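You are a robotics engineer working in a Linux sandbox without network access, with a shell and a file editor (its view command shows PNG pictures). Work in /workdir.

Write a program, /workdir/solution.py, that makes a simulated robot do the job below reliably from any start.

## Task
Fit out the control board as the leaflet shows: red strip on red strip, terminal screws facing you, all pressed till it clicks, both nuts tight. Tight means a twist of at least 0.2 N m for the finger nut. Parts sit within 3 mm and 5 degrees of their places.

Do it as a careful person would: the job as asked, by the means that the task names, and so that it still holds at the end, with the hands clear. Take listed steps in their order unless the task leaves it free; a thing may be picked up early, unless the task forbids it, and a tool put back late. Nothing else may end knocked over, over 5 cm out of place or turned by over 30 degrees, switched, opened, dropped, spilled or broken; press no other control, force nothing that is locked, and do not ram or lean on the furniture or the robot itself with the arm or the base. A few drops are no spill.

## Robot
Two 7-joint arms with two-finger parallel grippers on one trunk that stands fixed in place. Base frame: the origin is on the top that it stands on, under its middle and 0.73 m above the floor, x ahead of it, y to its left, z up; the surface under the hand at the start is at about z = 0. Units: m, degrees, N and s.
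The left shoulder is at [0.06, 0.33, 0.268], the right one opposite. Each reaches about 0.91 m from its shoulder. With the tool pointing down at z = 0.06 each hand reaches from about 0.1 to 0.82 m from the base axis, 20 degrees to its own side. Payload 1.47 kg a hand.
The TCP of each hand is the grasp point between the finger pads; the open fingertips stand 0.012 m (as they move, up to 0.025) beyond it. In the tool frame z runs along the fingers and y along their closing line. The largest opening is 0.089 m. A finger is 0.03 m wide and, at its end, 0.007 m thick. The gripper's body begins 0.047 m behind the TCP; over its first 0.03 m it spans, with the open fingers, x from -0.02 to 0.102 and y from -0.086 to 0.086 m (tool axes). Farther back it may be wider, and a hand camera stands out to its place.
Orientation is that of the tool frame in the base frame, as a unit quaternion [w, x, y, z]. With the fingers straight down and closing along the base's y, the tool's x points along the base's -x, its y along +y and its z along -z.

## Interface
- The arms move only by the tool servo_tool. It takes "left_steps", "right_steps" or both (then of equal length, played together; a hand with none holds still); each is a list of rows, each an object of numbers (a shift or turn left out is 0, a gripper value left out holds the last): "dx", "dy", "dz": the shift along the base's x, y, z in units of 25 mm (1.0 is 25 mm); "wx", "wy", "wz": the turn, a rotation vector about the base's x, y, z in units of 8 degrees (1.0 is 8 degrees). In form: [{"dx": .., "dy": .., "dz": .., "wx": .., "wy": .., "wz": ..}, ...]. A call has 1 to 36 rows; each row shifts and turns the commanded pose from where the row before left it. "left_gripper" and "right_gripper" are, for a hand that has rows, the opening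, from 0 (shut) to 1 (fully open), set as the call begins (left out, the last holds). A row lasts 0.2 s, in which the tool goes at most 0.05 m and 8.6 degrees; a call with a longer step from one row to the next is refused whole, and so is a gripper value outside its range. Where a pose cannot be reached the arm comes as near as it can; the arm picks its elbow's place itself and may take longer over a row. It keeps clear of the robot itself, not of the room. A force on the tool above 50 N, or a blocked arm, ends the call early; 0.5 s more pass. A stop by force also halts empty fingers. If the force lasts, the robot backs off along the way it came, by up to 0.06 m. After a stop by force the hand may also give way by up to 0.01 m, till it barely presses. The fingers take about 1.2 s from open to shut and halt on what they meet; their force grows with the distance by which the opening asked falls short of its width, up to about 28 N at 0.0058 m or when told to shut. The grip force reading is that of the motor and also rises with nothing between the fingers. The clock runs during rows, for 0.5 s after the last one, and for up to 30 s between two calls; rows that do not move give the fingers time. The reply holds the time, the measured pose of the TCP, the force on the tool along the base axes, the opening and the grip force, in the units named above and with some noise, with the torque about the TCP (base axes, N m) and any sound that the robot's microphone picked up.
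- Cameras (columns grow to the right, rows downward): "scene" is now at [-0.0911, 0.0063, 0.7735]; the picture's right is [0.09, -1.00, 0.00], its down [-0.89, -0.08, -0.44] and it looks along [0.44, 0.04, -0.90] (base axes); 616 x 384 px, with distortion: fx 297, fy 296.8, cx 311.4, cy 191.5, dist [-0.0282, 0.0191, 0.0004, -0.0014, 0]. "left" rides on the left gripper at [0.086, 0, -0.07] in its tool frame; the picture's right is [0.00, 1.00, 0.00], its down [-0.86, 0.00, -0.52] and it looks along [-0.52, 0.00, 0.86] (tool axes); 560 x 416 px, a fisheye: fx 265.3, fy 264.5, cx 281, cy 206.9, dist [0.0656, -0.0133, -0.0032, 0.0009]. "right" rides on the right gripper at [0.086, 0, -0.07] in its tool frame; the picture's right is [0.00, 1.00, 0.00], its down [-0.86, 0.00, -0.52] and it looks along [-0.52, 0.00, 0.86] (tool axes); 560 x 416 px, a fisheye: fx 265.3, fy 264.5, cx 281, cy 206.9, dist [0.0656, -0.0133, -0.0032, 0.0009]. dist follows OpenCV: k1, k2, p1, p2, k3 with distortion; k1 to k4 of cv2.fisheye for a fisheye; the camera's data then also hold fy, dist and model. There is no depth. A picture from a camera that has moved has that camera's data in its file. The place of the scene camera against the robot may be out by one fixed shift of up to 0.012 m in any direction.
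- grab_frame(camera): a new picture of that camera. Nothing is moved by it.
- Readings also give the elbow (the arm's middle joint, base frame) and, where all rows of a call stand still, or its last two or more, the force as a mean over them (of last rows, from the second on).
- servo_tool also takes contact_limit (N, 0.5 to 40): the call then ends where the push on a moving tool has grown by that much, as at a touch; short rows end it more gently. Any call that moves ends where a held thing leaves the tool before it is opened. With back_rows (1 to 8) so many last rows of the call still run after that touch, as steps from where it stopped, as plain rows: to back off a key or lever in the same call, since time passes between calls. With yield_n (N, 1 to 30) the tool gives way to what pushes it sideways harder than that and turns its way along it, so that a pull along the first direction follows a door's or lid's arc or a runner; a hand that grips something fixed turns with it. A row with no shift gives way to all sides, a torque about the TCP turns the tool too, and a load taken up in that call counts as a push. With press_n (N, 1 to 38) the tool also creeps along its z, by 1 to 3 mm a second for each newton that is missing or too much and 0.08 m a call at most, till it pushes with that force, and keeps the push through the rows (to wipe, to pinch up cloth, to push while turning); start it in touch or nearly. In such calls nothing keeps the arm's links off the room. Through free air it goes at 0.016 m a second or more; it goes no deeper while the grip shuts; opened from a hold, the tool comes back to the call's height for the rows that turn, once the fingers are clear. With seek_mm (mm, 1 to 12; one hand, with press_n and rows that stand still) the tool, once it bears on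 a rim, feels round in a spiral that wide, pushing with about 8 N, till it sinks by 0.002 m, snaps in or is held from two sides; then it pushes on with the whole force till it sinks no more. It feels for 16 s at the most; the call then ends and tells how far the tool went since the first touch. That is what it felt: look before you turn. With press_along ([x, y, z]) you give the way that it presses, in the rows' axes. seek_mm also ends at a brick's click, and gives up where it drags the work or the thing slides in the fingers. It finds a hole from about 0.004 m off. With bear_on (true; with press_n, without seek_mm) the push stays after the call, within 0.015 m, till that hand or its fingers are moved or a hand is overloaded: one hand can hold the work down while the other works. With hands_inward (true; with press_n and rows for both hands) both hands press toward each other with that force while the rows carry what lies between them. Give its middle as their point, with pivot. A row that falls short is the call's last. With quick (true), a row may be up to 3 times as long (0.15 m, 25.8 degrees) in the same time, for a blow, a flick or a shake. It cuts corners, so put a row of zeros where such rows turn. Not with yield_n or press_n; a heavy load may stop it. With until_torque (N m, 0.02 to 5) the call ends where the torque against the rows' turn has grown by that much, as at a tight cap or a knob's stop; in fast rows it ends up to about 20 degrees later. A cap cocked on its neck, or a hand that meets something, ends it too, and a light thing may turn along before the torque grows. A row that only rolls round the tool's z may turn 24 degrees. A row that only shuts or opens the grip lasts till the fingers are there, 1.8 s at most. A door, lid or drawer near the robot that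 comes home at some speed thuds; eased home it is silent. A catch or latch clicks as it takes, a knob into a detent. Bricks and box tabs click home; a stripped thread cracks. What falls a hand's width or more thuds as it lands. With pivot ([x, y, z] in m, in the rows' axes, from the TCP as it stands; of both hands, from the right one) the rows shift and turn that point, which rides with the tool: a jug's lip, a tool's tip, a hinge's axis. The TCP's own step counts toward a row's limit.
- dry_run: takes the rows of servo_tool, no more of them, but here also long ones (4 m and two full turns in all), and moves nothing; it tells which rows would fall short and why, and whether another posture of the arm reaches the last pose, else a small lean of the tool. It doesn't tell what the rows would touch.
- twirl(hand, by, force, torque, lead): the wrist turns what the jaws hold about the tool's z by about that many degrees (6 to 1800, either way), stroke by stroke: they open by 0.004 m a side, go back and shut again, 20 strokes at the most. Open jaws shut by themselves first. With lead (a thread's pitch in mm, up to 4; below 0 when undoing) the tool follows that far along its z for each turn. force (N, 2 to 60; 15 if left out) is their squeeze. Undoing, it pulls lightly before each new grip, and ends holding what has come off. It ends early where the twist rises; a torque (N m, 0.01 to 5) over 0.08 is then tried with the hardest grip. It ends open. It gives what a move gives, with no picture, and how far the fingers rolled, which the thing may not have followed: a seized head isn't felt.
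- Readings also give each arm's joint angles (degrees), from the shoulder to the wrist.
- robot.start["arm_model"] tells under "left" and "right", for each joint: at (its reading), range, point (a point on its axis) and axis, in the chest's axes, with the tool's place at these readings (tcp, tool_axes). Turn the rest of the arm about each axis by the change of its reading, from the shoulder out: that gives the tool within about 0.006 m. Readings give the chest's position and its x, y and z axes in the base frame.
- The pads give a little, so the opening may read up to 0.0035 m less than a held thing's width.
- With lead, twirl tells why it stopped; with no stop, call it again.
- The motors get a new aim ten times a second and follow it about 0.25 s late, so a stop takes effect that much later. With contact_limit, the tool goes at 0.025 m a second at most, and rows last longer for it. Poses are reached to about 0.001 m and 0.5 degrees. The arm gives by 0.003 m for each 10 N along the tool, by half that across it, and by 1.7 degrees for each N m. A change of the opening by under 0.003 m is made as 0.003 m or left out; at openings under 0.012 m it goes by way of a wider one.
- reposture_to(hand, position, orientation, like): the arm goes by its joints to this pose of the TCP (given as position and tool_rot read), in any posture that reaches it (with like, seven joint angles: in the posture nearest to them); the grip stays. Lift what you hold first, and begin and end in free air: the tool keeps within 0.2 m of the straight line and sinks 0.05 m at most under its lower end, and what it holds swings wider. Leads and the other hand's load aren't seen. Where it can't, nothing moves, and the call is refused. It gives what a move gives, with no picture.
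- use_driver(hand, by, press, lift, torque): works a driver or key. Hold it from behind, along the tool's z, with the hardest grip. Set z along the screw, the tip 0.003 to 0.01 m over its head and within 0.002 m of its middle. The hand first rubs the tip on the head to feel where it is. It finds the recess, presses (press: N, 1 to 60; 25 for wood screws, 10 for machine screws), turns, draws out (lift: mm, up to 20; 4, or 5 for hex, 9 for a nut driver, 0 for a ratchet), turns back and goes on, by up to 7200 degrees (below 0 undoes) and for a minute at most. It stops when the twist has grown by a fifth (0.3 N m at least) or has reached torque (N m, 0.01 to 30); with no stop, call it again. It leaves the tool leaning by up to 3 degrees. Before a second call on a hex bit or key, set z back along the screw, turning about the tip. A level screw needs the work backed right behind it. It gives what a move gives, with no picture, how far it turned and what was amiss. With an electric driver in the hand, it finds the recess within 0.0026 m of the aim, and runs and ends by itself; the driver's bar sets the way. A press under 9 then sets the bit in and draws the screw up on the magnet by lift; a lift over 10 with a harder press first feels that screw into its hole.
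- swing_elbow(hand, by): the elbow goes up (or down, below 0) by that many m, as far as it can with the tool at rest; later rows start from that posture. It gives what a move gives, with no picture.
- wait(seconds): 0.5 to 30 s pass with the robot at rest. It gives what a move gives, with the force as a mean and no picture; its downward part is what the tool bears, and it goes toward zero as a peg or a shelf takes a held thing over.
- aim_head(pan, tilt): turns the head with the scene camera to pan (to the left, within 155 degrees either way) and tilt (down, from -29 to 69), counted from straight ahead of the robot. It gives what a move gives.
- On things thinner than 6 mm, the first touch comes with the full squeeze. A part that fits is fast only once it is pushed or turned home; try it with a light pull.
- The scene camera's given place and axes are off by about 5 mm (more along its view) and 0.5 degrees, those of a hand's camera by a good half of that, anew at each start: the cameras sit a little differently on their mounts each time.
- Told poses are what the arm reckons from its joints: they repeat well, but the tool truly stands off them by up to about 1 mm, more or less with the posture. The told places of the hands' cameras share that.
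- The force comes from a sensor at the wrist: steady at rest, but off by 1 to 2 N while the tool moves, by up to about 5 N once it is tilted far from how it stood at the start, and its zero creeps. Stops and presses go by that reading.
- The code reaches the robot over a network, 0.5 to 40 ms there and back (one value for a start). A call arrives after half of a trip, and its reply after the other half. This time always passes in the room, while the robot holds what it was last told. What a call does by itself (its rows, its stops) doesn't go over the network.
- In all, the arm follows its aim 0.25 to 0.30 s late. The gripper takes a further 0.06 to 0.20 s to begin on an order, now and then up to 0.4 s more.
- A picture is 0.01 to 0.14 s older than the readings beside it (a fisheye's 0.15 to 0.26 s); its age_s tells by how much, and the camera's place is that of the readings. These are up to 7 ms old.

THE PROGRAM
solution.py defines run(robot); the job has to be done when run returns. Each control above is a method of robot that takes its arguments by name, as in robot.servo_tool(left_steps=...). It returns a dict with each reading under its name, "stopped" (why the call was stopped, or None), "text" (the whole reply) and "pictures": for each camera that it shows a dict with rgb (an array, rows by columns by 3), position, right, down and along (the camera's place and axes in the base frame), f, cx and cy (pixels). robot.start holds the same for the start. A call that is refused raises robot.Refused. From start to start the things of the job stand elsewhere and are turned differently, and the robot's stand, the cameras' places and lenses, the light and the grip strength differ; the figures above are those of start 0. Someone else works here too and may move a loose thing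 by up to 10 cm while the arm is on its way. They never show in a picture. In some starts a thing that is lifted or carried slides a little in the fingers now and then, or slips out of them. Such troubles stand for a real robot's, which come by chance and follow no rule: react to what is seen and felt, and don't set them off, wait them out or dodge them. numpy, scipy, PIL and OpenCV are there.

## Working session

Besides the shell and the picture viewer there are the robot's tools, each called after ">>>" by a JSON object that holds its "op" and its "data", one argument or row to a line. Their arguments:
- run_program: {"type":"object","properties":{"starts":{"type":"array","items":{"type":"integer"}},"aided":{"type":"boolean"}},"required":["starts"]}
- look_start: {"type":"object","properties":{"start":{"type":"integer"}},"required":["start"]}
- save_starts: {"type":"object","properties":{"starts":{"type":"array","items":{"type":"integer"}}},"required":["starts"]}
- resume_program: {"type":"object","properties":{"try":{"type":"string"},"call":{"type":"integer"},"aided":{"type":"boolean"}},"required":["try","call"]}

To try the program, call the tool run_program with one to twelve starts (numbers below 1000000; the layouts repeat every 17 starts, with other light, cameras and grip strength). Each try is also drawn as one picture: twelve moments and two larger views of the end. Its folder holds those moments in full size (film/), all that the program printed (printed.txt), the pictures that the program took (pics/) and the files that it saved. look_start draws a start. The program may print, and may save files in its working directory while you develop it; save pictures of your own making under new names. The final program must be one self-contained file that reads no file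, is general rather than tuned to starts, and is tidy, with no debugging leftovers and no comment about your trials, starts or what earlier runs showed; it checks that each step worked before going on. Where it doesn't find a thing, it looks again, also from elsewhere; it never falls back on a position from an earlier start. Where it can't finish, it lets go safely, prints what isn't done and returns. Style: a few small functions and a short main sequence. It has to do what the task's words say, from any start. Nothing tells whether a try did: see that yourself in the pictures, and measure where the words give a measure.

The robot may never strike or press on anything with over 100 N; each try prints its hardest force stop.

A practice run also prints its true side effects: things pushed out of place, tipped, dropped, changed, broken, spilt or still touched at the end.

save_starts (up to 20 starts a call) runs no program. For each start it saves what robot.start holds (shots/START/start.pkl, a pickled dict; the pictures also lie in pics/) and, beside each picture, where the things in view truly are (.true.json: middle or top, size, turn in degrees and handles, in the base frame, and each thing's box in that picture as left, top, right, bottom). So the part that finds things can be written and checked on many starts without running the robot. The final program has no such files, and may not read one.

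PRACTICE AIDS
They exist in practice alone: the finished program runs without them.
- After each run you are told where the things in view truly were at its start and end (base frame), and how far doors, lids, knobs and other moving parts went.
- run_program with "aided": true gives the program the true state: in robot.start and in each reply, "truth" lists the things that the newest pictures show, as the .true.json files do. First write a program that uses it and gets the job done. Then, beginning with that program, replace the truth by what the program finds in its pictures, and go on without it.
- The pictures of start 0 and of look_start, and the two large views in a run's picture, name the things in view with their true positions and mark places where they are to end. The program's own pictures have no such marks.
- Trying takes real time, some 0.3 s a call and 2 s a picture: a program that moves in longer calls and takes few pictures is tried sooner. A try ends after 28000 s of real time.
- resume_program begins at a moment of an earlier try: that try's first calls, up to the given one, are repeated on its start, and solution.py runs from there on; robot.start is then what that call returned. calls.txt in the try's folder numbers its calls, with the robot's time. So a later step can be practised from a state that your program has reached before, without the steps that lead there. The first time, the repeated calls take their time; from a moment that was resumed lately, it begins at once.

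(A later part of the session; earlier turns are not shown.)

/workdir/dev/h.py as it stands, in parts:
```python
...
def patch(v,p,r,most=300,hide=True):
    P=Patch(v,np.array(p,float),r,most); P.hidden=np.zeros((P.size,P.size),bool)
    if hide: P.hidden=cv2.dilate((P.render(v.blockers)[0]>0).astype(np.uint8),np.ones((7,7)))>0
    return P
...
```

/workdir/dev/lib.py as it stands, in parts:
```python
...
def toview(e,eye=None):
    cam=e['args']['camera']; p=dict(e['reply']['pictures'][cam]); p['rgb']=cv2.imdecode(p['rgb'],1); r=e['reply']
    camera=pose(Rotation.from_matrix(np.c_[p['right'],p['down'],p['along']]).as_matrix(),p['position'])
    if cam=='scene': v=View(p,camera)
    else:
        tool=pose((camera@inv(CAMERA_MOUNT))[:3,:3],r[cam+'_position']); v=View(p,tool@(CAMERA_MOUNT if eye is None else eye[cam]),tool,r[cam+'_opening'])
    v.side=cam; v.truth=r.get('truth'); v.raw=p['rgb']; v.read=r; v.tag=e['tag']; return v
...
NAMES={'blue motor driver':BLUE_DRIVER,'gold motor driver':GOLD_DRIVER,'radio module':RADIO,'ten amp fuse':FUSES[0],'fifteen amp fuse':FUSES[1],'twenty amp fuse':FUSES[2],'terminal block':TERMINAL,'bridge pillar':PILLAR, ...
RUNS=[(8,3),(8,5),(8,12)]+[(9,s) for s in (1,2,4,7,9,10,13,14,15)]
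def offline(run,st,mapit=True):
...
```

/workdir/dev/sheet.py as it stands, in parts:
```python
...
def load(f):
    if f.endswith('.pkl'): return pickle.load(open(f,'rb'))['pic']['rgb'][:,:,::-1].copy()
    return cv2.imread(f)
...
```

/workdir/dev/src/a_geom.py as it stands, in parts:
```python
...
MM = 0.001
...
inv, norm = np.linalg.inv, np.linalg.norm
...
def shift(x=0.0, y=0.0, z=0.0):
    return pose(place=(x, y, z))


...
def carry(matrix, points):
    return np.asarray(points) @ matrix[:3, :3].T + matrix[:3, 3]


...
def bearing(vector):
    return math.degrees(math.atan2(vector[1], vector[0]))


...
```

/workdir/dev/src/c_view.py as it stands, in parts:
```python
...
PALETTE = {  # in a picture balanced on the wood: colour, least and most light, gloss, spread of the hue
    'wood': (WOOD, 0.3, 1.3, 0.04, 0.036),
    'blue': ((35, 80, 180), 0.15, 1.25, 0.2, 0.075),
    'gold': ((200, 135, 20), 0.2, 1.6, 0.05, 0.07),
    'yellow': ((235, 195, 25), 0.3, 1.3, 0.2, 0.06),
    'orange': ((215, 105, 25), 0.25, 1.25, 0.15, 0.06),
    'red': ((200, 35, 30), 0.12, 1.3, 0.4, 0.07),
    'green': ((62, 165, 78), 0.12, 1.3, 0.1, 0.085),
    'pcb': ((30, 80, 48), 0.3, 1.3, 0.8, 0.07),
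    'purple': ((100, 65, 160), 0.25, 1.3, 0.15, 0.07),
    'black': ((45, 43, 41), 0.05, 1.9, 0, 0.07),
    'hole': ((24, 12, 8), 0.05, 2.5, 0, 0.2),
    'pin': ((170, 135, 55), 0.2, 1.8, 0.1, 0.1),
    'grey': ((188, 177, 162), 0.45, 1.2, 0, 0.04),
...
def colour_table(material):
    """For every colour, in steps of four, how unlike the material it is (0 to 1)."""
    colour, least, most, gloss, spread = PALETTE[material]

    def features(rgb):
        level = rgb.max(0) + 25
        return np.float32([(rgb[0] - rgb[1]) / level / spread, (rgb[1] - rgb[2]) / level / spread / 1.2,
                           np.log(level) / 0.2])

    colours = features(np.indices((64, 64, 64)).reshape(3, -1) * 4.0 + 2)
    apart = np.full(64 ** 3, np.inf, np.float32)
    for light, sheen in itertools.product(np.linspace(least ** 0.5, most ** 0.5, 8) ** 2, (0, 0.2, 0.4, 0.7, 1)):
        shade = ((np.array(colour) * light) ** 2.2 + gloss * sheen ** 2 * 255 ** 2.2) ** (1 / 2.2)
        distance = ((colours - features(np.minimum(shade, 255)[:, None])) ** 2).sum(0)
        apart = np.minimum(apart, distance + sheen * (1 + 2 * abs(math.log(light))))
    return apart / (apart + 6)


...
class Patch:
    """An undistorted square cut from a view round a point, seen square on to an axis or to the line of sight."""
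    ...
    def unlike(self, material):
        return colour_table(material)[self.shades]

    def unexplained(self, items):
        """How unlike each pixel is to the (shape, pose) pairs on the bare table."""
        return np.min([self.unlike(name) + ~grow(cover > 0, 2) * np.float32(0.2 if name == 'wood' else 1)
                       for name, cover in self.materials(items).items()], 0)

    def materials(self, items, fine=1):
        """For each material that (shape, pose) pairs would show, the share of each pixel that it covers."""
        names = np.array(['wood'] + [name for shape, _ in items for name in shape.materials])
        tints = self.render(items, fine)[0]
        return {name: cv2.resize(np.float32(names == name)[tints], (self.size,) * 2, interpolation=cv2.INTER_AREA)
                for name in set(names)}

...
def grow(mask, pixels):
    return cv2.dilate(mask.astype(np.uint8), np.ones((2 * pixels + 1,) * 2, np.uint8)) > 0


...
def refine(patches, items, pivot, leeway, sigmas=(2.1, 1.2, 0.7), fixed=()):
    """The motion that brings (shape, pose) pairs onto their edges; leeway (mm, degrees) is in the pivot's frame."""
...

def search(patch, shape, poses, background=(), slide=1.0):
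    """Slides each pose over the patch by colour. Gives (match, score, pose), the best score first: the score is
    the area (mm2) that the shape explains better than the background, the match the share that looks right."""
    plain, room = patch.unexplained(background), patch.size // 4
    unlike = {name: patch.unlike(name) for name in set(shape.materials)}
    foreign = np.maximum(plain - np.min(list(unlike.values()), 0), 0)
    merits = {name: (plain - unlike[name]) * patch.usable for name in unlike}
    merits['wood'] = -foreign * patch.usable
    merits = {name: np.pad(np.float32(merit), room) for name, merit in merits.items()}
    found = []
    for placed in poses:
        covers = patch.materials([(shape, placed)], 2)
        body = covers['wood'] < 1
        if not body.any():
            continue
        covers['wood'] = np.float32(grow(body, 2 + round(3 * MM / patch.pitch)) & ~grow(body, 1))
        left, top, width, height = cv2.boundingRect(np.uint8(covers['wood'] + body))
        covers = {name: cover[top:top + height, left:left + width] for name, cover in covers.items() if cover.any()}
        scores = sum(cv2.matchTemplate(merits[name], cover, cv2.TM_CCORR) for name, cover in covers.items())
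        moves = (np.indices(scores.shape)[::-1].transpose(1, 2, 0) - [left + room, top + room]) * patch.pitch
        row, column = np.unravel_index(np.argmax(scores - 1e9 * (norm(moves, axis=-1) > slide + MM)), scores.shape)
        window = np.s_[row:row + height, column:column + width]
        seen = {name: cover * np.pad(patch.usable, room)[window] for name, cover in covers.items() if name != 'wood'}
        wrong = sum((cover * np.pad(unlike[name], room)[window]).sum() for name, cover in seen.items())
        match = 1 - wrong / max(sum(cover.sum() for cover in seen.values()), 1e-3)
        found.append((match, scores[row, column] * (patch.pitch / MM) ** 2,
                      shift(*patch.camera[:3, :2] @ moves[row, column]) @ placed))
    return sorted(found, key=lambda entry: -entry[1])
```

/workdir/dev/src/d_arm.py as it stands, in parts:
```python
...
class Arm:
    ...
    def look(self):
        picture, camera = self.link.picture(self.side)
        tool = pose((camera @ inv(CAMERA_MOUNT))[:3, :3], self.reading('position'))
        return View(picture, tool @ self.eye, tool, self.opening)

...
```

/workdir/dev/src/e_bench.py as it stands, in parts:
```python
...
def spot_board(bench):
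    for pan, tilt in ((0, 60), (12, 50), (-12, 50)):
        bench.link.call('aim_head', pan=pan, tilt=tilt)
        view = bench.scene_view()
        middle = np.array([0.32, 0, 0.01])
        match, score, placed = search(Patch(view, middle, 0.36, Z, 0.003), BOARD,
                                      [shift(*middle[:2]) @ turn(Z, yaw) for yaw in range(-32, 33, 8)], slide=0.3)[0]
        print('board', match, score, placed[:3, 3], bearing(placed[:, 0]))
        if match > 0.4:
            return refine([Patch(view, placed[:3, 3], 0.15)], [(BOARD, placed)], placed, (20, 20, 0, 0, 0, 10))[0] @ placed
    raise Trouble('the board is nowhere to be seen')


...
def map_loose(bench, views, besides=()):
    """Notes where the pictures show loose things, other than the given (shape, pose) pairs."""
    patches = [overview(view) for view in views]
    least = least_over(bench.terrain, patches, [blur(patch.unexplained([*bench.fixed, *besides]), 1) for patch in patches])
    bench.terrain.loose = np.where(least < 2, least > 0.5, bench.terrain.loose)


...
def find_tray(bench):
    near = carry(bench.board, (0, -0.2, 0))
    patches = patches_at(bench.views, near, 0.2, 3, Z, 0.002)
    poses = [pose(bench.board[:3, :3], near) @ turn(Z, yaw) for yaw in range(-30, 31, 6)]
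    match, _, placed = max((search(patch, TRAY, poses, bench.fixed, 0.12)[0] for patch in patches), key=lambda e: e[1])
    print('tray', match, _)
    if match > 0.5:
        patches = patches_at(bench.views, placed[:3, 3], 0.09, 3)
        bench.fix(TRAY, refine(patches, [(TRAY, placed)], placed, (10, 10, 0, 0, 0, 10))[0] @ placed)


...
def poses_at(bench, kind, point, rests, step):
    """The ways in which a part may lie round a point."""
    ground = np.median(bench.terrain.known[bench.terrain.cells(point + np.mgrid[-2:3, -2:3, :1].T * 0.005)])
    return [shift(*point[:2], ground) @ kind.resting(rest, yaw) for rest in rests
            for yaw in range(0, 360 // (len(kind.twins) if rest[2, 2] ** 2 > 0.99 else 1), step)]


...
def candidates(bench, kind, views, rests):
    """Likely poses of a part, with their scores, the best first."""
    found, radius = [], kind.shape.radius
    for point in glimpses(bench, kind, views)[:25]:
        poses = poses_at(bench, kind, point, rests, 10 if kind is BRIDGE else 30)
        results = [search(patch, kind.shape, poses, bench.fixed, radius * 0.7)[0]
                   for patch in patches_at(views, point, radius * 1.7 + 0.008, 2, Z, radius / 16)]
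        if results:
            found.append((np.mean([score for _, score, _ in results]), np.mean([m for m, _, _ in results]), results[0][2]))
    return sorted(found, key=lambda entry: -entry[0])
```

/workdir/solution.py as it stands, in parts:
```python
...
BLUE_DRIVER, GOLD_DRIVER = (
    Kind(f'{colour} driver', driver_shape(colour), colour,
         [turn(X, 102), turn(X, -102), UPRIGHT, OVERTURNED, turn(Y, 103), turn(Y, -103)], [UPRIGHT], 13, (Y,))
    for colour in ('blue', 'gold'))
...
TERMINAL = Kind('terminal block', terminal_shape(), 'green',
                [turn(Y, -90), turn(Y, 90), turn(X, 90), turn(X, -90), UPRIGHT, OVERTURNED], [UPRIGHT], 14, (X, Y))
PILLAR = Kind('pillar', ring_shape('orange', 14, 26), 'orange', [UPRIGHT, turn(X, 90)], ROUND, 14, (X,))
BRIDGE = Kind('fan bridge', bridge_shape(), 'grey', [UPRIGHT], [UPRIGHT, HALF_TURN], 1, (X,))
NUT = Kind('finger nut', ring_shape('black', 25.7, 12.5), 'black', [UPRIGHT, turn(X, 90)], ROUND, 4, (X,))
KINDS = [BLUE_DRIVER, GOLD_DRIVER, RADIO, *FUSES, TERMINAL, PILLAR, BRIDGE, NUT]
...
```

View /workdir/v/a.png

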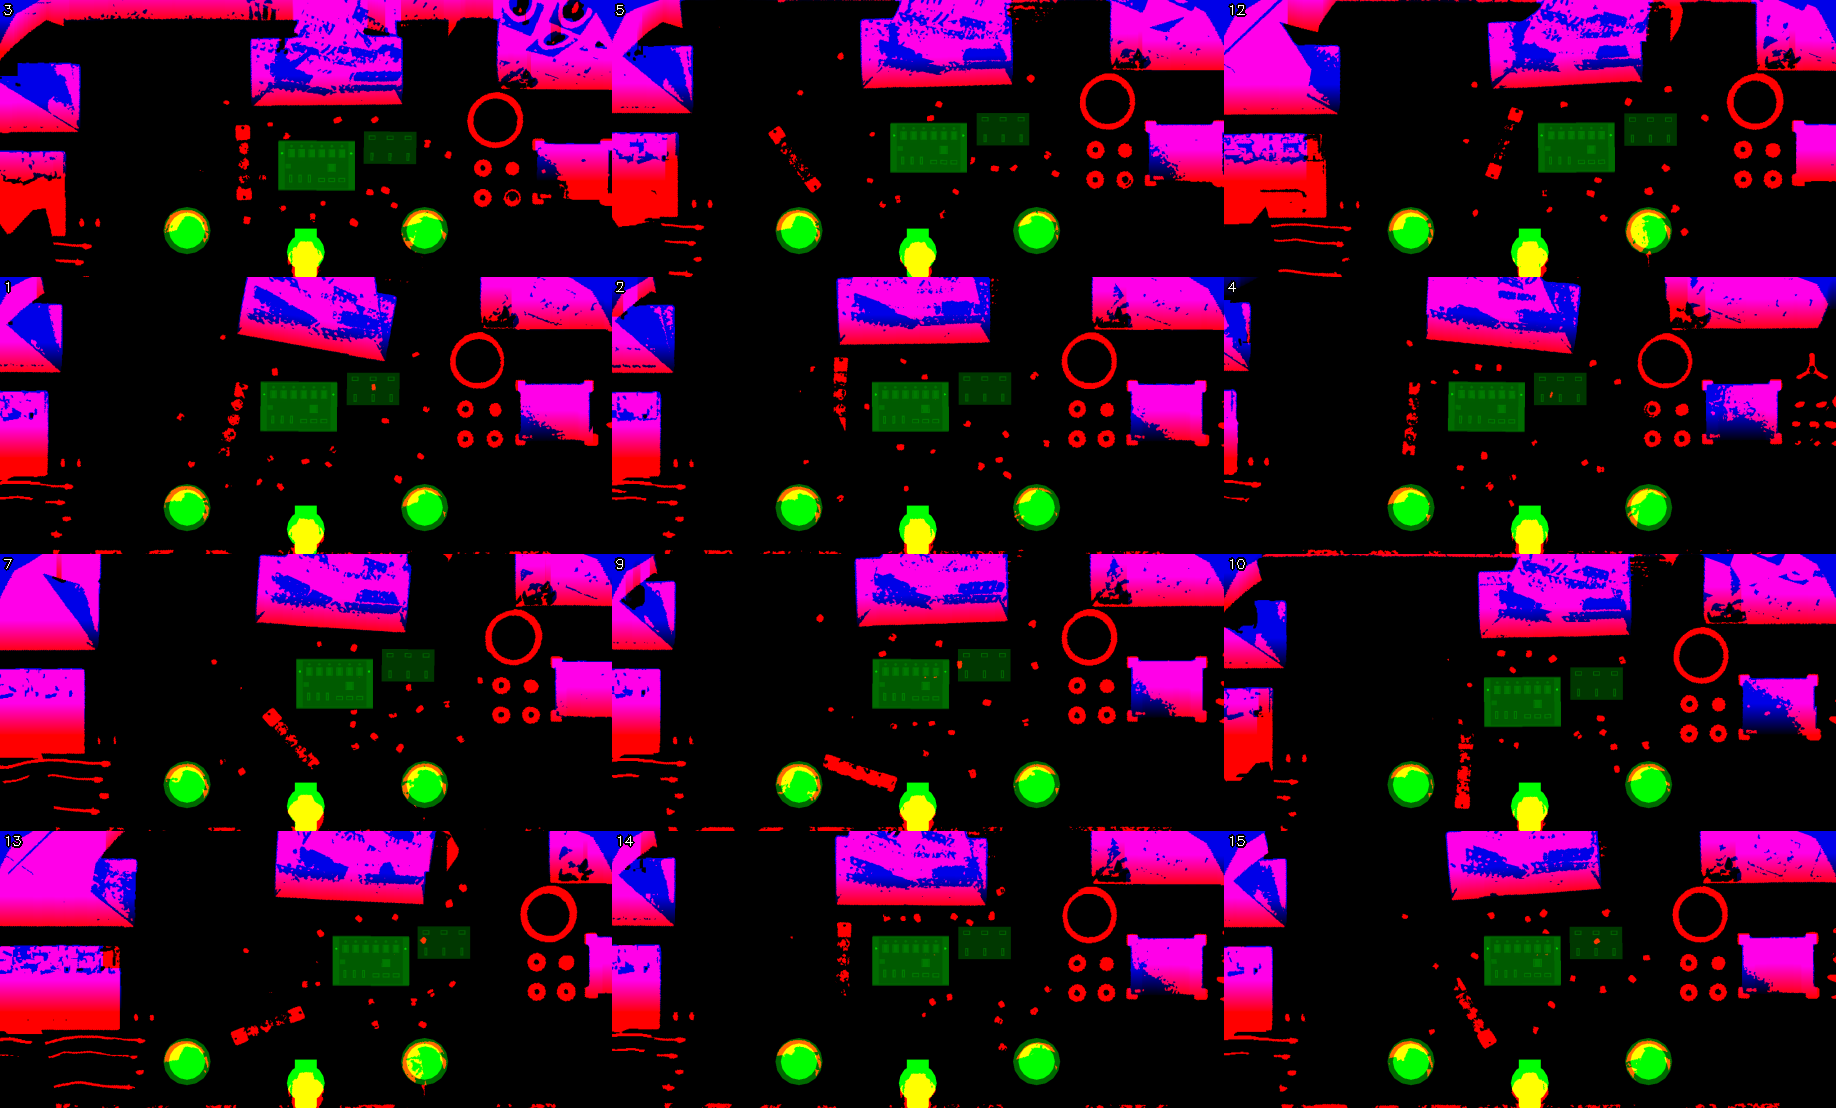

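```bash
cd /workdir/dev; export OMP_NUM_THREADS=1 OPENBLAS_NUM_THREADS=1
sed -i "/print('tray'/d; s/np.where(least < 2, least > 0.5, bench.terrain.loose)/np.where(least < 2, grow((least > 0.4) \& (least < 2), 1), bench.terrain.loose)/" src/e_bench.py
cat > t_j.py <<'E'
from lib import *
k=int(sys.argv[1])
for run,st in RUNS[k::2]:
    b=offline(run,st); t0=time.time(); out=[]
    for name,kind in NAMES.items():
        C=candidates(b,kind,b.views,kind.rests[:2]); T=[np.array(t['centre']) for t in b.truth if t['name']==name]
        n={BLUE_DRIVER:4,GOLD_DRIVER:2,TERMINAL:3,PILLAR:2,NUT:2}.get(kind,1); s=''
        for sc,m,pl in C[:n+2]:
            c=carry(pl,kind.shape.middle); ok=any(norm(c-t)<.012 for t in T)
            other=[t['name'].split()[-1][:3] for t in b.truth if norm(np.array(t['centre'])-c)<.02]
            s+=f" {'' if ok else (other or ['?'])[0]+':'}{sc:.0f}/{m*100:.0f}"
        out.append(f'{name[:6]}({len(C)}){s}')
    print(st,round(time.time()-t0),' | '.join(out),flush=True)
E
python t_j.py 0 > /tmp/o0 & python t_j.py 1 > /tmp/o1; wait; cat /tmp/o0 /tmp/o1
```

```text
3 17 blue m(25) fus:164/71 158/70 147/67 141/65 117/61 ?:46/46 | gold m(25) 184/68 123/59 dri:95/61 fus:86/57 | radio (25) fus:211/71 dri:114/59 dri:107/57 | ten am(25) 205/77 mod:161/71 dri:53/44 | fiftee(25) 216/82 dri:143/68 dri:128/63 | twenty(25) 194/79 dri:96/53 dri:94/61 | termin(25) 301/81 293/73 275/66 ?:36/60 ?:-35/53 | bridge(25) 171/73 166/74 ?:160/88 ?:160/83 | fan br(9) ?:2440/77 2438/76 ?:2130/67 | finger(25) ?:172/74 ?:136/77 ?:125/75 ?:109/77
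12 18 blue m(25) 202/66 190/64 190/65 fus:174/75 167/63 nut:108/68 | gold m(25) 174/65 114/54 fus:91/59 dri:78/49 | radio (25) fus:205/72 180/71 dri:177/64 | ten am(25) 193/78 mod:117/63 dri:53/42 | fiftee(25) 226/84 dri:175/65 dri:173/68 | twenty(25) 175/79 dri:103/58 dri:39/52 | termin(25) 339/78 300/77 295/81 nut:60/55 nut:-1/54 | bridge(25) 289/70 ?:167/83 ?:162/76 ?:160/74 | fan br(9) 2969/77 2764/77 ?:1540/56 | finger(25) 132/78 122/69 ?:103/78 ?:92/78
2 18 blue m(25) 166/72 fus:145/63 ?:144/74 140/70 126/57 122/59 | gold m(25) fus:146/65 144/63 139/66 pil:88/49 | radio (25) fus:183/66 ?:123/69 dri:113/57 | ten am(25) 204/77 mod:116/68 ?:57/53 | fiftee(25) 212/79 dri:145/67 dri:143/67 | twenty(25) 196/79 dri:106/62 mod:55/46 | termin(25) 330/75 263/80 262/80 259/78 ?:61/55 | bridge(25) 237/72 ?:182/69 ?:165/83 ?:162/81 | fan br(6) 2868/76 2514/75 ?:1598/58 | finger(25) ?:165/74 ?:119/77 ?:111/76 ?:107/87
7 16 blue m(25) fus:159/63 ?:155/75 149/62 139/67 139/60 mod:135/60 | gold m(25) 130/68 fus:111/60 dri:94/55 88/64 | radio (25) fus:207/70 206/71 ?:140/73 | ten am(25) 202/78 dri:65/49 ?:57/70 | fiftee(25) 209/80 dri:137/65 mod:129/64 | twenty(25) 188/81 dri:46/45 ?:34/72 | termin(25) 332/70 303/76 263/74 ?:61/56 mod:48/38 | bridge(25) 216/78 ?:202/85 ?:188/83 184/79 | fan br(7) 3176/78 2877/76 ?:1152/56 | finger(25) ?:168/75 ?:131/80 ?:125/78 ?:119/89
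10 16 blue m(25) 185/70 fus:140/62 129/59 114/58 109/52 ?:88/76 | gold m(25) fus:124/63 102/57 91/67 dri:88/52 | radio (25) fus:174/63 163/71 dri:119/58 | ten am(25) 205/81 mod:120/68 dri:63/46 | fiftee(25) 196/73 dri:149/67 dri:111/58 | twenty(25) 191/75 dri:65/52 dri:55/51 | termin(25) 292/78 290/75 281/79 ?:26/57 ?:-14/48 | bridge(25) ?:168/79 ?:161/80 ?:159/82 156/75 | fan br(5) 2902/77 ?:1527/60 ?:1314/55 | finger(25) ?:162/91 bri:139/89 ?:136/82 ?:135/79
14 17 blue m(25) 194/64 166/59 162/67 fus:159/66 156/65 154/65 | gold m(25) 183/67 fus:146/64 144/69 117/55 | radio (25) 190/68 fus:177/63 dri:155/62 | ten am(25) 221/84 mod:133/63 dri:83/48 | fiftee(25) 228/79 dri:172/64 dri:156/65 | twenty(25) 193/81 dri:89/49 ?:43/68 | termin(25) 312/78 309/80 276/79 254/77 ?:17/54 | bridge(25) 214/77 ?:174/69 170/69 ?:163/76 | fan br(8) 2827/75 2821/76 ?:1869/54 | finger(25) ?:112/79 ?:110/75 ?:109/78 ?:95/75
5 17 blue m(25) 174/67 159/60 150/64 143/64 142/63 fus:137/65 | gold m(25) 144/62 118/63 pil:79/50 76/65 | radio (25) fus:149/62 dri:111/53 dri:109/56 | ten am(25) 239/83 mod:109/64 dri:57/43 | fiftee(25) 196/76 dri:139/69 dri:134/67 | twenty(25) 161/75 dri:69/47 dri:64/59 | termin(25) 310/82 291/75 275/79 ?:81/50 ?:-17/51 | bridge(25) 193/82 170/76 ?:149/74 ?:146/83 | fan br(9) 3333/73 2341/74 ?:1232/58 | finger(25) ?:200/68 bri:146/91 ?:144/92 ?:138/92
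1 19 blue m(25) 158/67 158/67 146/62 135/67 132/60 fus:131/62 | gold m(25) 187/63 fus:145/65 118/69 pil:94/46 | radio (25) 201/73 fus:181/73 dri:112/59 | ten am(25) 239/83 mod:123/61 ?:80/55 | fiftee(25) 199/83 dri:134/68 dri:134/67 | twenty(25) 204/80 dri:123/57 dri:105/55 | termin(25) 297/79 279/77 228/75 ?:100/57 ?:1/47 | bridge(25) 274/78 233/72 ?:194/67 ?:185/69 | fan br(6) 2971/74 2922/75 ?:1010/60 | finger(25) ?:218/75 ?:181/79 ?:119/78 ?:115/77
4 18 blue m(25) 185/64 fus:163/72 154/64 153/59 ?:137/68 111/61 | gold m(25) 182/69 85/61 dri:84/57 dri:83/50 | radio (25) fus:189/69 167/69 dri:142/60 | ten am(25) 210/83 208/84 dri:57/39 | fiftee(25) 218/81 dri:149/64 dri:147/63 | twenty(25) 170/78 dri:107/60 ?:41/66 | termin(25) 309/79 281/79 276/75 ?:105/56 96/64 | bridge(25) 215/77 206/74 181/77 ?:176/69 | fan br(8) 3695/76 2457/75 ?:1265/54 | finger(25) ?:213/74 ?:148/76 ?:112/88 ?:111/77
9 17 blue m(25) 170/64 159/59 ?:145/70 139/49 mod:138/60 fus:130/64 | gold m(25) fus:141/63 105/65 79/57 dri:77/48 | radio (25) 207/70 fus:184/67 dri:145/60 | ten am(25) 212/82 mod:116/60 dri:111/44 | fiftee(25) 193/78 dri:153/63 dri:152/63 | twenty(25) 201/81 mod:70/44 dri:42/46 | termin(25) 308/84 270/79 269/75 268/79 196/78 | bridge(25) 189/71 ?:162/67 ?:155/80 ?:154/78 | fan br(6) 3033/74 2540/78 ?:2041/62 | finger(25) ?:222/71 ?:169/81 ?:162/77 ?:147/86
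13 16 blue m(25) 228/65 183/67 165/69 161/59 fus:143/63 mod:111/59 | gold m(25) fus:152/66 dri:112/55 104/63 98/62 | radio (25) fus:198/67 188/71 dri:179/61 | ten am(25) 249/83 mod:109/59 dri:72/34 | fiftee(25) 221/80 dri:182/63 dri:155/68 | twenty(25) 180/75 dri:53/48 dri:52/49 | termin(25) 341/78 326/77 303/84 271/85 269/86 | bridge(25) 167/76 166/76 166/79 ?:151/85 | fan br(9) 2645/79 ?:1314/58 ?:937/63 | finger(25) ?:132/89 ?:126/88 ?:118/80 ?:110/81
15 17 blue m(25) 198/67 147/66 fus:140/64 135/62 119/60 88/65 | gold m(25) 203/71 105/59 dri:91/49 dri:75/50 | radio (25) 173/72 fus:171/74 dri:150/59 | ten am(25) 207/79 mod:109/62 dri:59/42 | fiftee(25) 178/83 dri:161/65 dri:130/63 | twenty(25) 191/83 dri:97/53 dri:55/57 | termin(25) 313/80 309/80 273/76 265/79 ?:69/58 | bridge(25) 304/72 203/80 186/73 ?:185/67 | fan br(7) 2716/73 bri:2648/75 ?:1892/66 | finger(25) ?:134/89 ?:131/89 ?:127/79 bri:126/87
```

```bash
cd /workdir/dev; export OMP_NUM_THREADS=1 OPENBLAS_NUM_THREADS=1
python - <<'E'
p='src/c_view.py'; s=open(p).read()
old=s[s.index("def search("):]
new='''def search(patch, shape, poses, background=(), slide=0.0):
    """Slides each pose over the patch by colour. Gives (score, match, pose), the best first: the score is the area
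    (mm2) that the shape explains better than the background, the match how well it and its surroundings look."""
    plain, room = patch.unexplained(background), patch.size // 4
    costs = {name: patch.unlike(name) for name in set(shape.materials)}
    merits = {name: plain - cost for name, cost in costs.items()}
    costs['rim'] = 2 * np.maximum(plain - 0.4, 0)
    merits['rim'] = -costs['rim'] / 2
    costs, merits = ({name: np.pad(np.float32(image * patch.usable), room) for name, image in images.items()}
                     for images in (costs, merits))
    usable, found = np.pad(patch.usable, room), []
    for placed in poses:
        covers = patch.materials([(shape, placed)], 2)
        body = covers.pop('wood') < 1
        if not body.any():
            continue
        covers['rim'] = np.float32(grow(body, 1 + round(3 * MM / patch.pitch)) & ~grow(body, 1))
        left, top, width, height = cv2.boundingRect(np.uint8(covers['rim'] + body))
        covers = {name: cover[top:top + height, left:left + width] for name, cover in covers.items() if cover.any()}
        scores = sum(cv2.matchTemplate(merits[name], cover, cv2.TM_CCORR) for name, cover in covers.items())
        moves = (np.indices(scores.shape)[::-1].transpose(1, 2, 0) - [left + room, top + room]) * patch.pitch
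        row, column = np.unravel_index(np.argmax(scores - 1e9 * (norm(moves, axis=-1) > slide + 1e-6)), scores.shape)
        window = np.s_[row:row + height, column:column + width]
        area = sum((cover * usable[window]).sum() for name, cover in covers.items() if name != 'rim')
        wrong = sum((cover * costs[name][window]).sum() for name, cover in covers.items())
        found.append((scores[row, column] * (patch.pitch / MM) ** 2, (area - wrong) / (area + 1),
                      shift(*patch.camera[:3, :2] @ moves[row, column]) @ placed))
    return sorted(found, key=lambda entry: -entry[0])
'''
s=s.replace(old,new); open(p,'w').write(s)
p='src/e_bench.py'; s=open(p).read()
s=s.replace("match, score, placed = search(","_, match, placed = search(").replace("        print('board', match, score, placed[:3, 3], bearing(placed[:, 0]))\n","").replace("match, _, placed = max(","_, match, placed = max(").replace("for patch in patches), key=lambda e: e[1])","for patch in patches), key=lambda e: e[0])")
s=s.replace("np.mean([score for _, score, _ in results]), np.mean([m for m, _, _ in results])","*np.mean([result[:2] for result in results], 0)")
open(p,'w').write(s)
E
cat > t_k.py <<'E'
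from lib import *
k=int(sys.argv[1]); res=pickle.load(open(f'/workdir/v/res{k}.pkl','rb')); out=[]; B={}
for r in res:
    if r['t']['name']=='fan bridge': continue
    if r['st'] not in B: B={r['st']:offline(r['run'],r['st'],False)}; find_tray(B[r['st']])
    b=B[r['st']]; v=toview(r['e'],b.eye); c=np.array(r['t']['centre'])+[.002,-.002,0]; kind=NAMES[r['t']['name']]; t0=time.time()
    P=Patch(v,c,.032,Z,.0008); H=[]
    for kd in KINDS:
        if kd is BRIDGE: continue
        for rest in kd.rests:
            H.append((*search(P,kd.shape,poses_at(b,kd,c,[rest],20),b.fixed,.008)[0],kd,rest))
    H.sort(key=lambda h:-h[0]); t1=time.time(); G=[]
    Q=Patch(v,c,.024)
    for sc,m,pl,kd,rest in H[:4]:
        mo,g=refine([Q],[(kd.shape,pl)],shift(*c),(3,3,.5,2,2,10),fixed=b.fixed); s2,m2,_=search(Q,kd.shape,[mo@pl],b.fixed)[0]
        G.append(dict(kind=kd.name,rest=[i for i,x in enumerate(kd.rests) if x is rest][0],s=sc,m=m,s2=s2,m2=m2,g=g,pose=mo@pl))
    out.append(dict(st=r['st'],run=r['run'],true=kind.name,t=r['t'],G=G,e=r['e'],time=(t1-t0,time.time()-t1)))
pickle.dump(out,open(f'/workdir/v/hyp{k}.pkl','wb'))
E
time (python t_k.py 0 > /tmp/o0 & python t_k.py 1 > /tmp/o1; wait); cat /tmp/o0 /tmp/o1
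cat > t_l.py <<'E'
from lib import *
H=sum((pickle.load(open(f'/workdir/v/hyp{k}.pkl','rb')) for k in (0,1)),[]); print(np.mean([h['time'] for h in H],0),len(H))
for name in sorted({h['true'] for h in H}):
    h=[x for x in H if x['true']==name]; best=[max(x['G'],key=lambda g:g['s2']) for x in h]
    print(name,len(h),'score',np.percentile([g['s2'] for g in best],[0,50,100]).round(),'match',np.percentile([g['m2'] for g in best],[0,10,50,100]).round(2))
for x in H:
    G=sorted(x['G'],key=lambda g:-g['s2'])
    if G[0]['kind']!=x['true'] or G[1]['s2']>G[0]['s2']-12 and not(x['true']=='terminal block' and G[1]['kind']==x['true']): print(x['st'],x['true'],' | '.join(f"{g['kind'][:8]} r{g['rest']} {g['s']:.0f}>{g['s2']:.0f} m{g['m2']:.2f} g{g['g']:.0f}" for g in G[:3]))
E
python t_l.py
```

```text
[0.974 1.242] 182
10 A fuse 12 score [176. 206. 230.] match [0.8  0.82 0.86 0.89]
15 A fuse 12 score [176. 205. 229.] match [0.75 0.79 0.88 0.9 ]
20 A fuse 11 score [156. 190. 229.] match [0.66 0.75 0.83 0.88]
blue driver 47 score [101. 179. 253.] match [0.48 0.62 0.69 0.78]
finger nut 4 score [159. 213. 294.] match [0.76 0.78 0.82 0.85]
gold driver 24 score [111. 159. 198.] match [0.57 0.61 0.66 0.76]
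pillar 24 score [127. 199. 245.] match [0.59 0.63 0.7  0.87]
radio module 12 score [115. 171. 239.] match [0.63 0.65 0.7  0.76]
terminal block 36 score [ 87. 288. 330.] match [0.58 0.75 0.82 0.91]
3 blue driver blue dri r1 300>223 m0.75 g1230 | blue dri r4 272>220 m0.76 g772 | blue dri r5 270>213 m0.74 g823
3 gold driver gold dri r1 238>165 m0.66 g3398 | gold dri r0 227>158 m0.64 g3412 | gold dri r4 200>145 m0.56 g833
3 gold driver gold dri r2 152>111 m0.65 g960 | gold dri r1 125>104 m0.59 g1542 | gold dri r3 92>74 m0.56 g933
12 blue driver blue dri r0 170>153 m0.69 g943 | blue dri r1 167>150 m0.68 g863 | blue dri r5 158>147 m0.70 g507
12 blue driver blue dri r0 201>178 m0.69 g1136 | blue dri r1 200>178 m0.69 g1109 | blue dri r4 185>161 m0.66 g556
2 blue driver blue dri r1 225>152 m0.67 g2172 | blue dri r0 211>144 m0.64 g2183 | radio mo r1 201>144 m0.58 g622
2 pillar pillar r0 272>216 m0.74 g1077 | pillar r1 242>212 m0.72 g369 | gold dri r0 72>58 m0.40 g117
2 finger nut finger n r2 423>294 m0.76 g650 | finger n r0 426>291 m0.76 g1209 | finger n r3 419>286 m0.75 g820
2 15 A fuse 15 A fus r0 281>205 m0.89 g1296 | 15 A fus r1 271>201 m0.88 g630 | radio mo r1 236>171 m0.77 g803
2 blue driver blue dri r1 301>241 m0.77 g1293 | blue dri r4 317>233 m0.76 g901 | blue dri r5 308>229 m0.74 g943
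7 finger nut finger n r0 321>223 m0.84 g1628 | finger n r1 322>223 m0.84 g1008 | finger n r2 309>218 m0.83 g941
7 finger nut finger n r1 256>203 m0.85 g846 | finger n r0 249>200 m0.84 g1288 | finger n r2 250>197 m0.85 g701
7 blue driver radio mo r1 198>152 m0.62 g980 | 15 A fus r0 179>141 m0.60 g840 | blue dri r1 201>135 m0.65 g2359
7 gold driver gold dri r4 199>157 m0.63 g1987 | gold dri r1 220>155 m0.64 g3477 | gold dri r0 213>149 m0.62 g3514
14 blue driver blue dri r1 328>234 m0.71 g1282 | blue dri r4 305>226 m0.69 g900 | blue dri r5 286>217 m0.67 g887
14 gold driver gold dri r1 201>162 m0.63 g1001 | gold dri r4 197>159 m0.65 g579 | gold dri r5 187>157 m0.65 g594
14 15 A fuse 15 A fus r0 264>204 m0.90 g1818 | 15 A fus r1 280>203 m0.88 g835 | radio mo r1 229>169 m0.77 g899
14 blue driver blue dri r1 126>131 m0.64 g2798 | blue dri r0 117>123 m0.62 g2782 | 15 A fus r0 92>91 m0.42 g222
14 10 A fuse 10 A fus r1 285>205 m0.86 g1046 | 10 A fus r0 269>203 m0.87 g1876 | gold dri r0 96>60 m0.51 g437
5 blue driver blue dri r1 324>239 m0.78 g1594 | blue dri r4 313>234 m0.77 g1059 | blue dri r0 297>219 m0.73 g1621
5 blue driver blue dri r1 246>186 m0.63 g1731 | blue dri r5 248>176 m0.61 g979 | blue dri r0 230>173 m0.60 g1742
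5 15 A fuse 15 A fus r0 275>203 m0.85 g1374 | 15 A fus r1 273>200 m0.83 g811 | radio mo r1 249>184 m0.75 g564
1 blue driver blue dri r1 322>253 m0.76 g2328 | blue dri r4 344>246 m0.73 g1531 | blue dri r5 339>244 m0.73 g1483
1 gold driver gold dri r1 182>157 m0.68 g1041 | gold dri r0 180>155 m0.67 g1059 | gold dri r5 181>155 m0.69 g534
1 gold driver gold dri r1 237>173 m0.64 g2133 | gold dri r0 220>162 m0.61 g2159 | gold dri r2 208>146 m0.58 g227
4 blue driver blue dri r4 307>225 m0.77 g979 | blue dri r1 320>225 m0.77 g2029 | blue dri r5 305>221 m0.75 g1000
4 gold driver gold dri r1 253>193 m0.70 g1066 | gold dri r4 215>184 m0.69 g969 | gold dri r5 206>172 m0.66 g952
9 blue driver blue dri r1 179>175 m0.73 g1003 | blue dri r0 170>170 m0.71 g1009 | blue dri r4 116>135 m0.61 g476
13 finger nut finger n r1 222>159 m0.80 g1103 | finger n r0 213>156 m0.79 g1632 | finger n r2 207>149 m0.79 g685
13 blue driver blue dri r1 161>167 m0.73 g1312 | blue dri r0 155>157 m0.71 g1305 | radio mo r1 114>112 m0.49 g330
13 15 A fuse 15 A fus r0 286>203 m0.88 g1539 | 15 A fus r1 271>202 m0.87 g774 | radio mo r1 234>168 m0.76 g746
13 blue driver blue dri r1 147>165 m0.72 g2775 | blue dri r0 137>154 m0.69 g2676 | radio mo r1 114>104 m0.43 g352
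13 blue driver blue dri r1 247>193 m0.73 g1959 | blue dri r0 235>186 m0.71 g2007 | radio mo r1 206>159 m0.66 g415
15 blue driver blue dri r1 164>162 m0.72 g1315 | blue dri r0 152>151 m0.69 g1313 | radio mo r1 120>105 m0.45 g318
15 pillar pillar r1 239>199 m0.69 g140 | pillar r0 229>196 m0.72 g560 | gold dri r0 84>61 m0.40 g81
15 gold driver gold dri r1 119>136 m0.76 g2014 | gold dri r0 111>126 m0.72 g2014 | gold dri r4 92>83 m0.48 g582
15 gold driver gold dri r1 218>149 m0.66 g2681 | gold dri r0 208>149 m0.65 g2682 | gold dri r4 184>145 m0.61 g625
15 blue driver blue dri r1 273>218 m0.71 g1510 | blue dri r0 259>208 m0.69 g1547 | blue dri r5 276>205 m0.70 g695
15 blue driver gold dri r3 115>107 m0.48 g1343 | blue dri r1 132>100 m0.46 g1292 | gold dri r4 98>74 m0.43 g1009
real	3m29.160s
user	6m52.875s
sys	0m0.527s
```

```bash
cd /workdir/dev; export OMP_NUM_THREADS=1 OPENBLAS_NUM_THREADS=1
python - <<'E'
p='src/c_view.py'; s=open(p).read()
old=s[s.index("    for light, sheen in"):s.index("    return apart / (apart + 6)")]
new='''    for light, sheen in itertools.product(np.linspace(least ** 0.5, most ** 0.5, 8) ** 2, np.linspace(0, 1, 6)):
        pale = sheen * gloss * min(light, 1.1)
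        shade = np.minimum(light * (np.array(colour) * (1 - pale) + max(*colour, 200) * pale), 255)
        apart = np.minimum(apart, ((colours - features(shade[:, None])) ** 2).sum(0) + 2 * sheen ** 2)
'''
s=s.replace(old,new)
for a,b in (("1.3, 0.04, 0.036","1.3, 0.25, 0.036"),("1.25, 0.2, 0.075","1.25, 0.6, 0.075"),("1.6, 0.05, 0.07","1.6, 0.25, 0.07"),("1.3, 0.2, 0.06","1.3, 0.4, 0.06"),("1.25, 0.15, 0.06","1.25, 0.4, 0.06"),("1.3, 0.4, 0.07","1.3, 0.7, 0.07"),("1.3, 0.1, 0.085","1.3, 0.4, 0.085"),("1.3, 0.8, 0.07","1.3, 0.9, 0.07"),("1.3, 0.15, 0.07","1.3, 0.6, 0.07"),("(170, 135, 55), 0.2, 1.8, 0.1, 0.1","(170, 135, 55), 0.2, 1.8, 0.2, 0.09"),("(215, 105, 25), 0.25","(215, 100, 20), 0.25")):
    assert a in s,a; s=s.replace(a,b)
open(p,'w').write(s)
E
python - <<'E'
from lib import *
D=pickle.load(open('/workdir/v/col.pkl','rb'))
print(' '*14,' '.join(f'{m[:5]:>5}' for m in PALETTE))
for k,px in sorted(D.items()):
    sh=np.clip(px/4,0,63).astype(int)@[4096,64,1]
    if k in ('block:green','board:black','board:pcb','board:purple','board:red','driver:blue','driver:gold','driver:pin','fuse:blue','fuse:red','fuse:yellow','module:blue','module:black','module:red','near:wood','nut:black','pillar:orange','bridge:grey'): print(f'{k:14}',' '.join(f'{colour_table(m)[sh].mean()*100:5.0f}' for m in PALETTE))
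E
sed -i 's/return sorted(found, key=lambda entry: -entry\[0\])$/return sorted(found, key=lambda entry: -entry[1])/' src/e_bench.py; sed -i 's/RUNS\[k::2\]/RUNS[k:6:2]/' t_j.py
python t_j.py 0 > /tmp/o0 & python t_j.py 1 > /tmp/o1; wait; cat /tmp/o0 /tmp/o1
```

```text
                wood  blue  gold yello orang   red green   pcb purpl black  hole   pin  grey white metal
block:green       98    93    92    92    96    95    12    47    95    92    80    85    97    96    93
board:black       78    76    79    89    86    81    78    68    77    12    21    58    61    80    32
board:pcb         92    83    88    88    92    88    42    19    87    73    65    75    81    78    70
board:purple      97    71    94    96    93    84    92    84    14    85    75    89    94    90    87
board:red         94    92    88    94    79    15    94    90    89    91    56    83    94    91    89
bridge:grey       63    69    77    79    75    56    79    41    64    59    74    56    11    12     8
driver:blue       97    21    94    96    95    90    89    85    69    83    67    89    95    92    88
driver:gold       85    92    27    64    46    77    90    89    91    86    48    32    93    91    87
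driver:pin        68    89    33    58    59    76    86    82    88    78    51    18    87    84    78
fuse:blue         98     8    96    96    96    91    89    87    79    89    80    91    96    93    91
fuse:red          94    93    88    94    77     9    95    91    90    92    70    83    95    93    91
fuse:yellow       92    93    17    14    82    89    87    90    93    91    82    30    95    93    90
module:black      94    93    86    93    72    24    94    92    88    89    43    80    95    94    91
module:blue       95    31    92    94    93    85    87    76    58    71    62    84    88    84    75
module:red        59    77    67    83    76    76    83    75    77    43    27    45    71    78    52
near:wood         12    85    55    72    53    63    86    75    82    69    62    32    77    73    64
nut:black         69    80    74    87    82    79    81    71    80    21    18    53    57    78    38
pillar:orange     91    93    72    88    23    58    93    91    91    90    58    68    95    93    91
3 17 blue m(25) fus:148/63 156/62 114/58 143/57 120/57 ?:-265/32 | gold m(25) 181/67 123/59 fus:85/57 ?:84/47 | radio (25) fus:195/66 ?:152/49 ?:69/47 | ten am(25) 212/80 mod:115/54 pil:33/39 | fiftee(25) 216/80 dri:90/47 dri:110/46 | twenty(25) 169/73 dri:63/45 dri:71/40 | termin(25) 303/80 299/74 267/64 ?:-39/18 ?:-298/16 | bridge(25) 189/78 145/73 154/72 ?:153/68 | fan br(15) 4323/79 3392/79 ?:5505/76 | finger(25) ?:206/77 ?:169/75 ?:252/60 ?:262/60
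12 16 blue m(25) fus:154/68 187/61 173/58 167/57 146/56 mod:42/43 | gold m(25) 186/65 fus:90/59 123/50 ?:-87/48 | radio (25) fus:188/67 156/65 ?:93/56 | ten am(25) 192/77 mod:89/52 ?:74/38 | fiftee(25) 226/82 dri:148/52 dri:131/52 | twenty(25) 143/71 ?:-19/43 ?:21/42 | termin(22) 306/84 305/77 334/76 ?:-121/46 ?:-127/43 | bridge(25) 164/79 164/78 316/73 ?:174/61 | fan br(12) 3970/78 3503/78 ?:4024/69 | finger(25) 242/77 145/69 bri:232/61 ?:235/61
2 16 blue m(25) 163/66 126/62 fus:131/60 105/52 113/52 mod:50/43 | gold m(25) 149/64 fus:136/63 127/59 dri:49/42 | radio (25) fus:169/61 ?:149/50 dri:76/49 | ten am(25) 205/78 ?:-29/50 mod:89/47 | fiftee(25) 217/77 dri:97/50 dri:99/50 | twenty(20) 188/77 ?:-15/46 dri:80/46 | termin(25) ?:-5/86 269/81 271/79 337/76 ?:-35/75 | bridge(25) 132/81 256/77 68/70 53/68 | fan br(7) 3396/74 2912/74 ?:2784/62 | finger(25) ?:162/77 ?:231/74 ?:262/59 bri:242/58
5 17 blue m(25) 170/64 140/61 fus:116/61 151/56 137/55 ?:87/50 | gold m(25) 109/61 139/61 fus:68/56 fus:59/54 | radio (25) 128/61 fus:133/56 ?:41/54 | ten am(25) 239/83 ?:-6/69 ?:-10/62 | fiftee(25) 189/73 dri:109/49 dri:115/48 | twenty(25) 139/71 58/44 dri:28/37 | termin(25) ?:-8/85 ?:-21/82 310/81 283/79 294/75 | bridge(25) 203/85 188/81 ?:131/64 84/63 | fan br(8) 3739/80 4603/78 ?:3271/63 | finger(25) ?:116/75 ?:212/68 ?:313/63 ?:301/63
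1 16 blue m(25) 143/62 126/60 fus:112/59 136/57 126/57 73/49 | gold m(25) 114/67 fus:142/64 191/64 dri:53/44 | radio (25) fus:172/69 174/68 ?:73/52 | ten am(25) 240/85 ?:-26/57 mod:94/51 | fiftee(25) 220/86 dri:114/51 dri:88/50 | twenty(25) 195/79 ?:-16/47 dri:104/45 | termin(25) 289/79 298/77 233/74 ?:-41/73 ?:-56/58 | bridge(25) 291/80 244/70 152/70 ?:253/57 | fan br(9) 3929/79 3667/75 ?:1517/60 | finger(25) ?:273/78 ?:254/75 ?:243/56 ?:240/56
4 17 blue m(25) fus:139/64 172/59 138/58 96/54 136/54 mod:63/48 | gold m(25) 194/69 fus:62/55 62/55 42/51 | radio (25) fus:171/63 149/62 dri:114/49 | ten am(25) 218/84 217/83 ?:-17/67 | fiftee(25) 213/76 dri:116/54 dri:112/51 | twenty(23) 139/71 dri:80/41 ?:-63/30 | termin(25) 294/81 293/79 ?:-9/79 310/78 ?:-63/59 | bridge(25) 198/81 232/78 109/66 100/61 | fan br(8) 3404/77 4122/73 ?:2402/62 | finger(25) ?:226/76 ?:233/73 ?:248/60 ?:266/60
```

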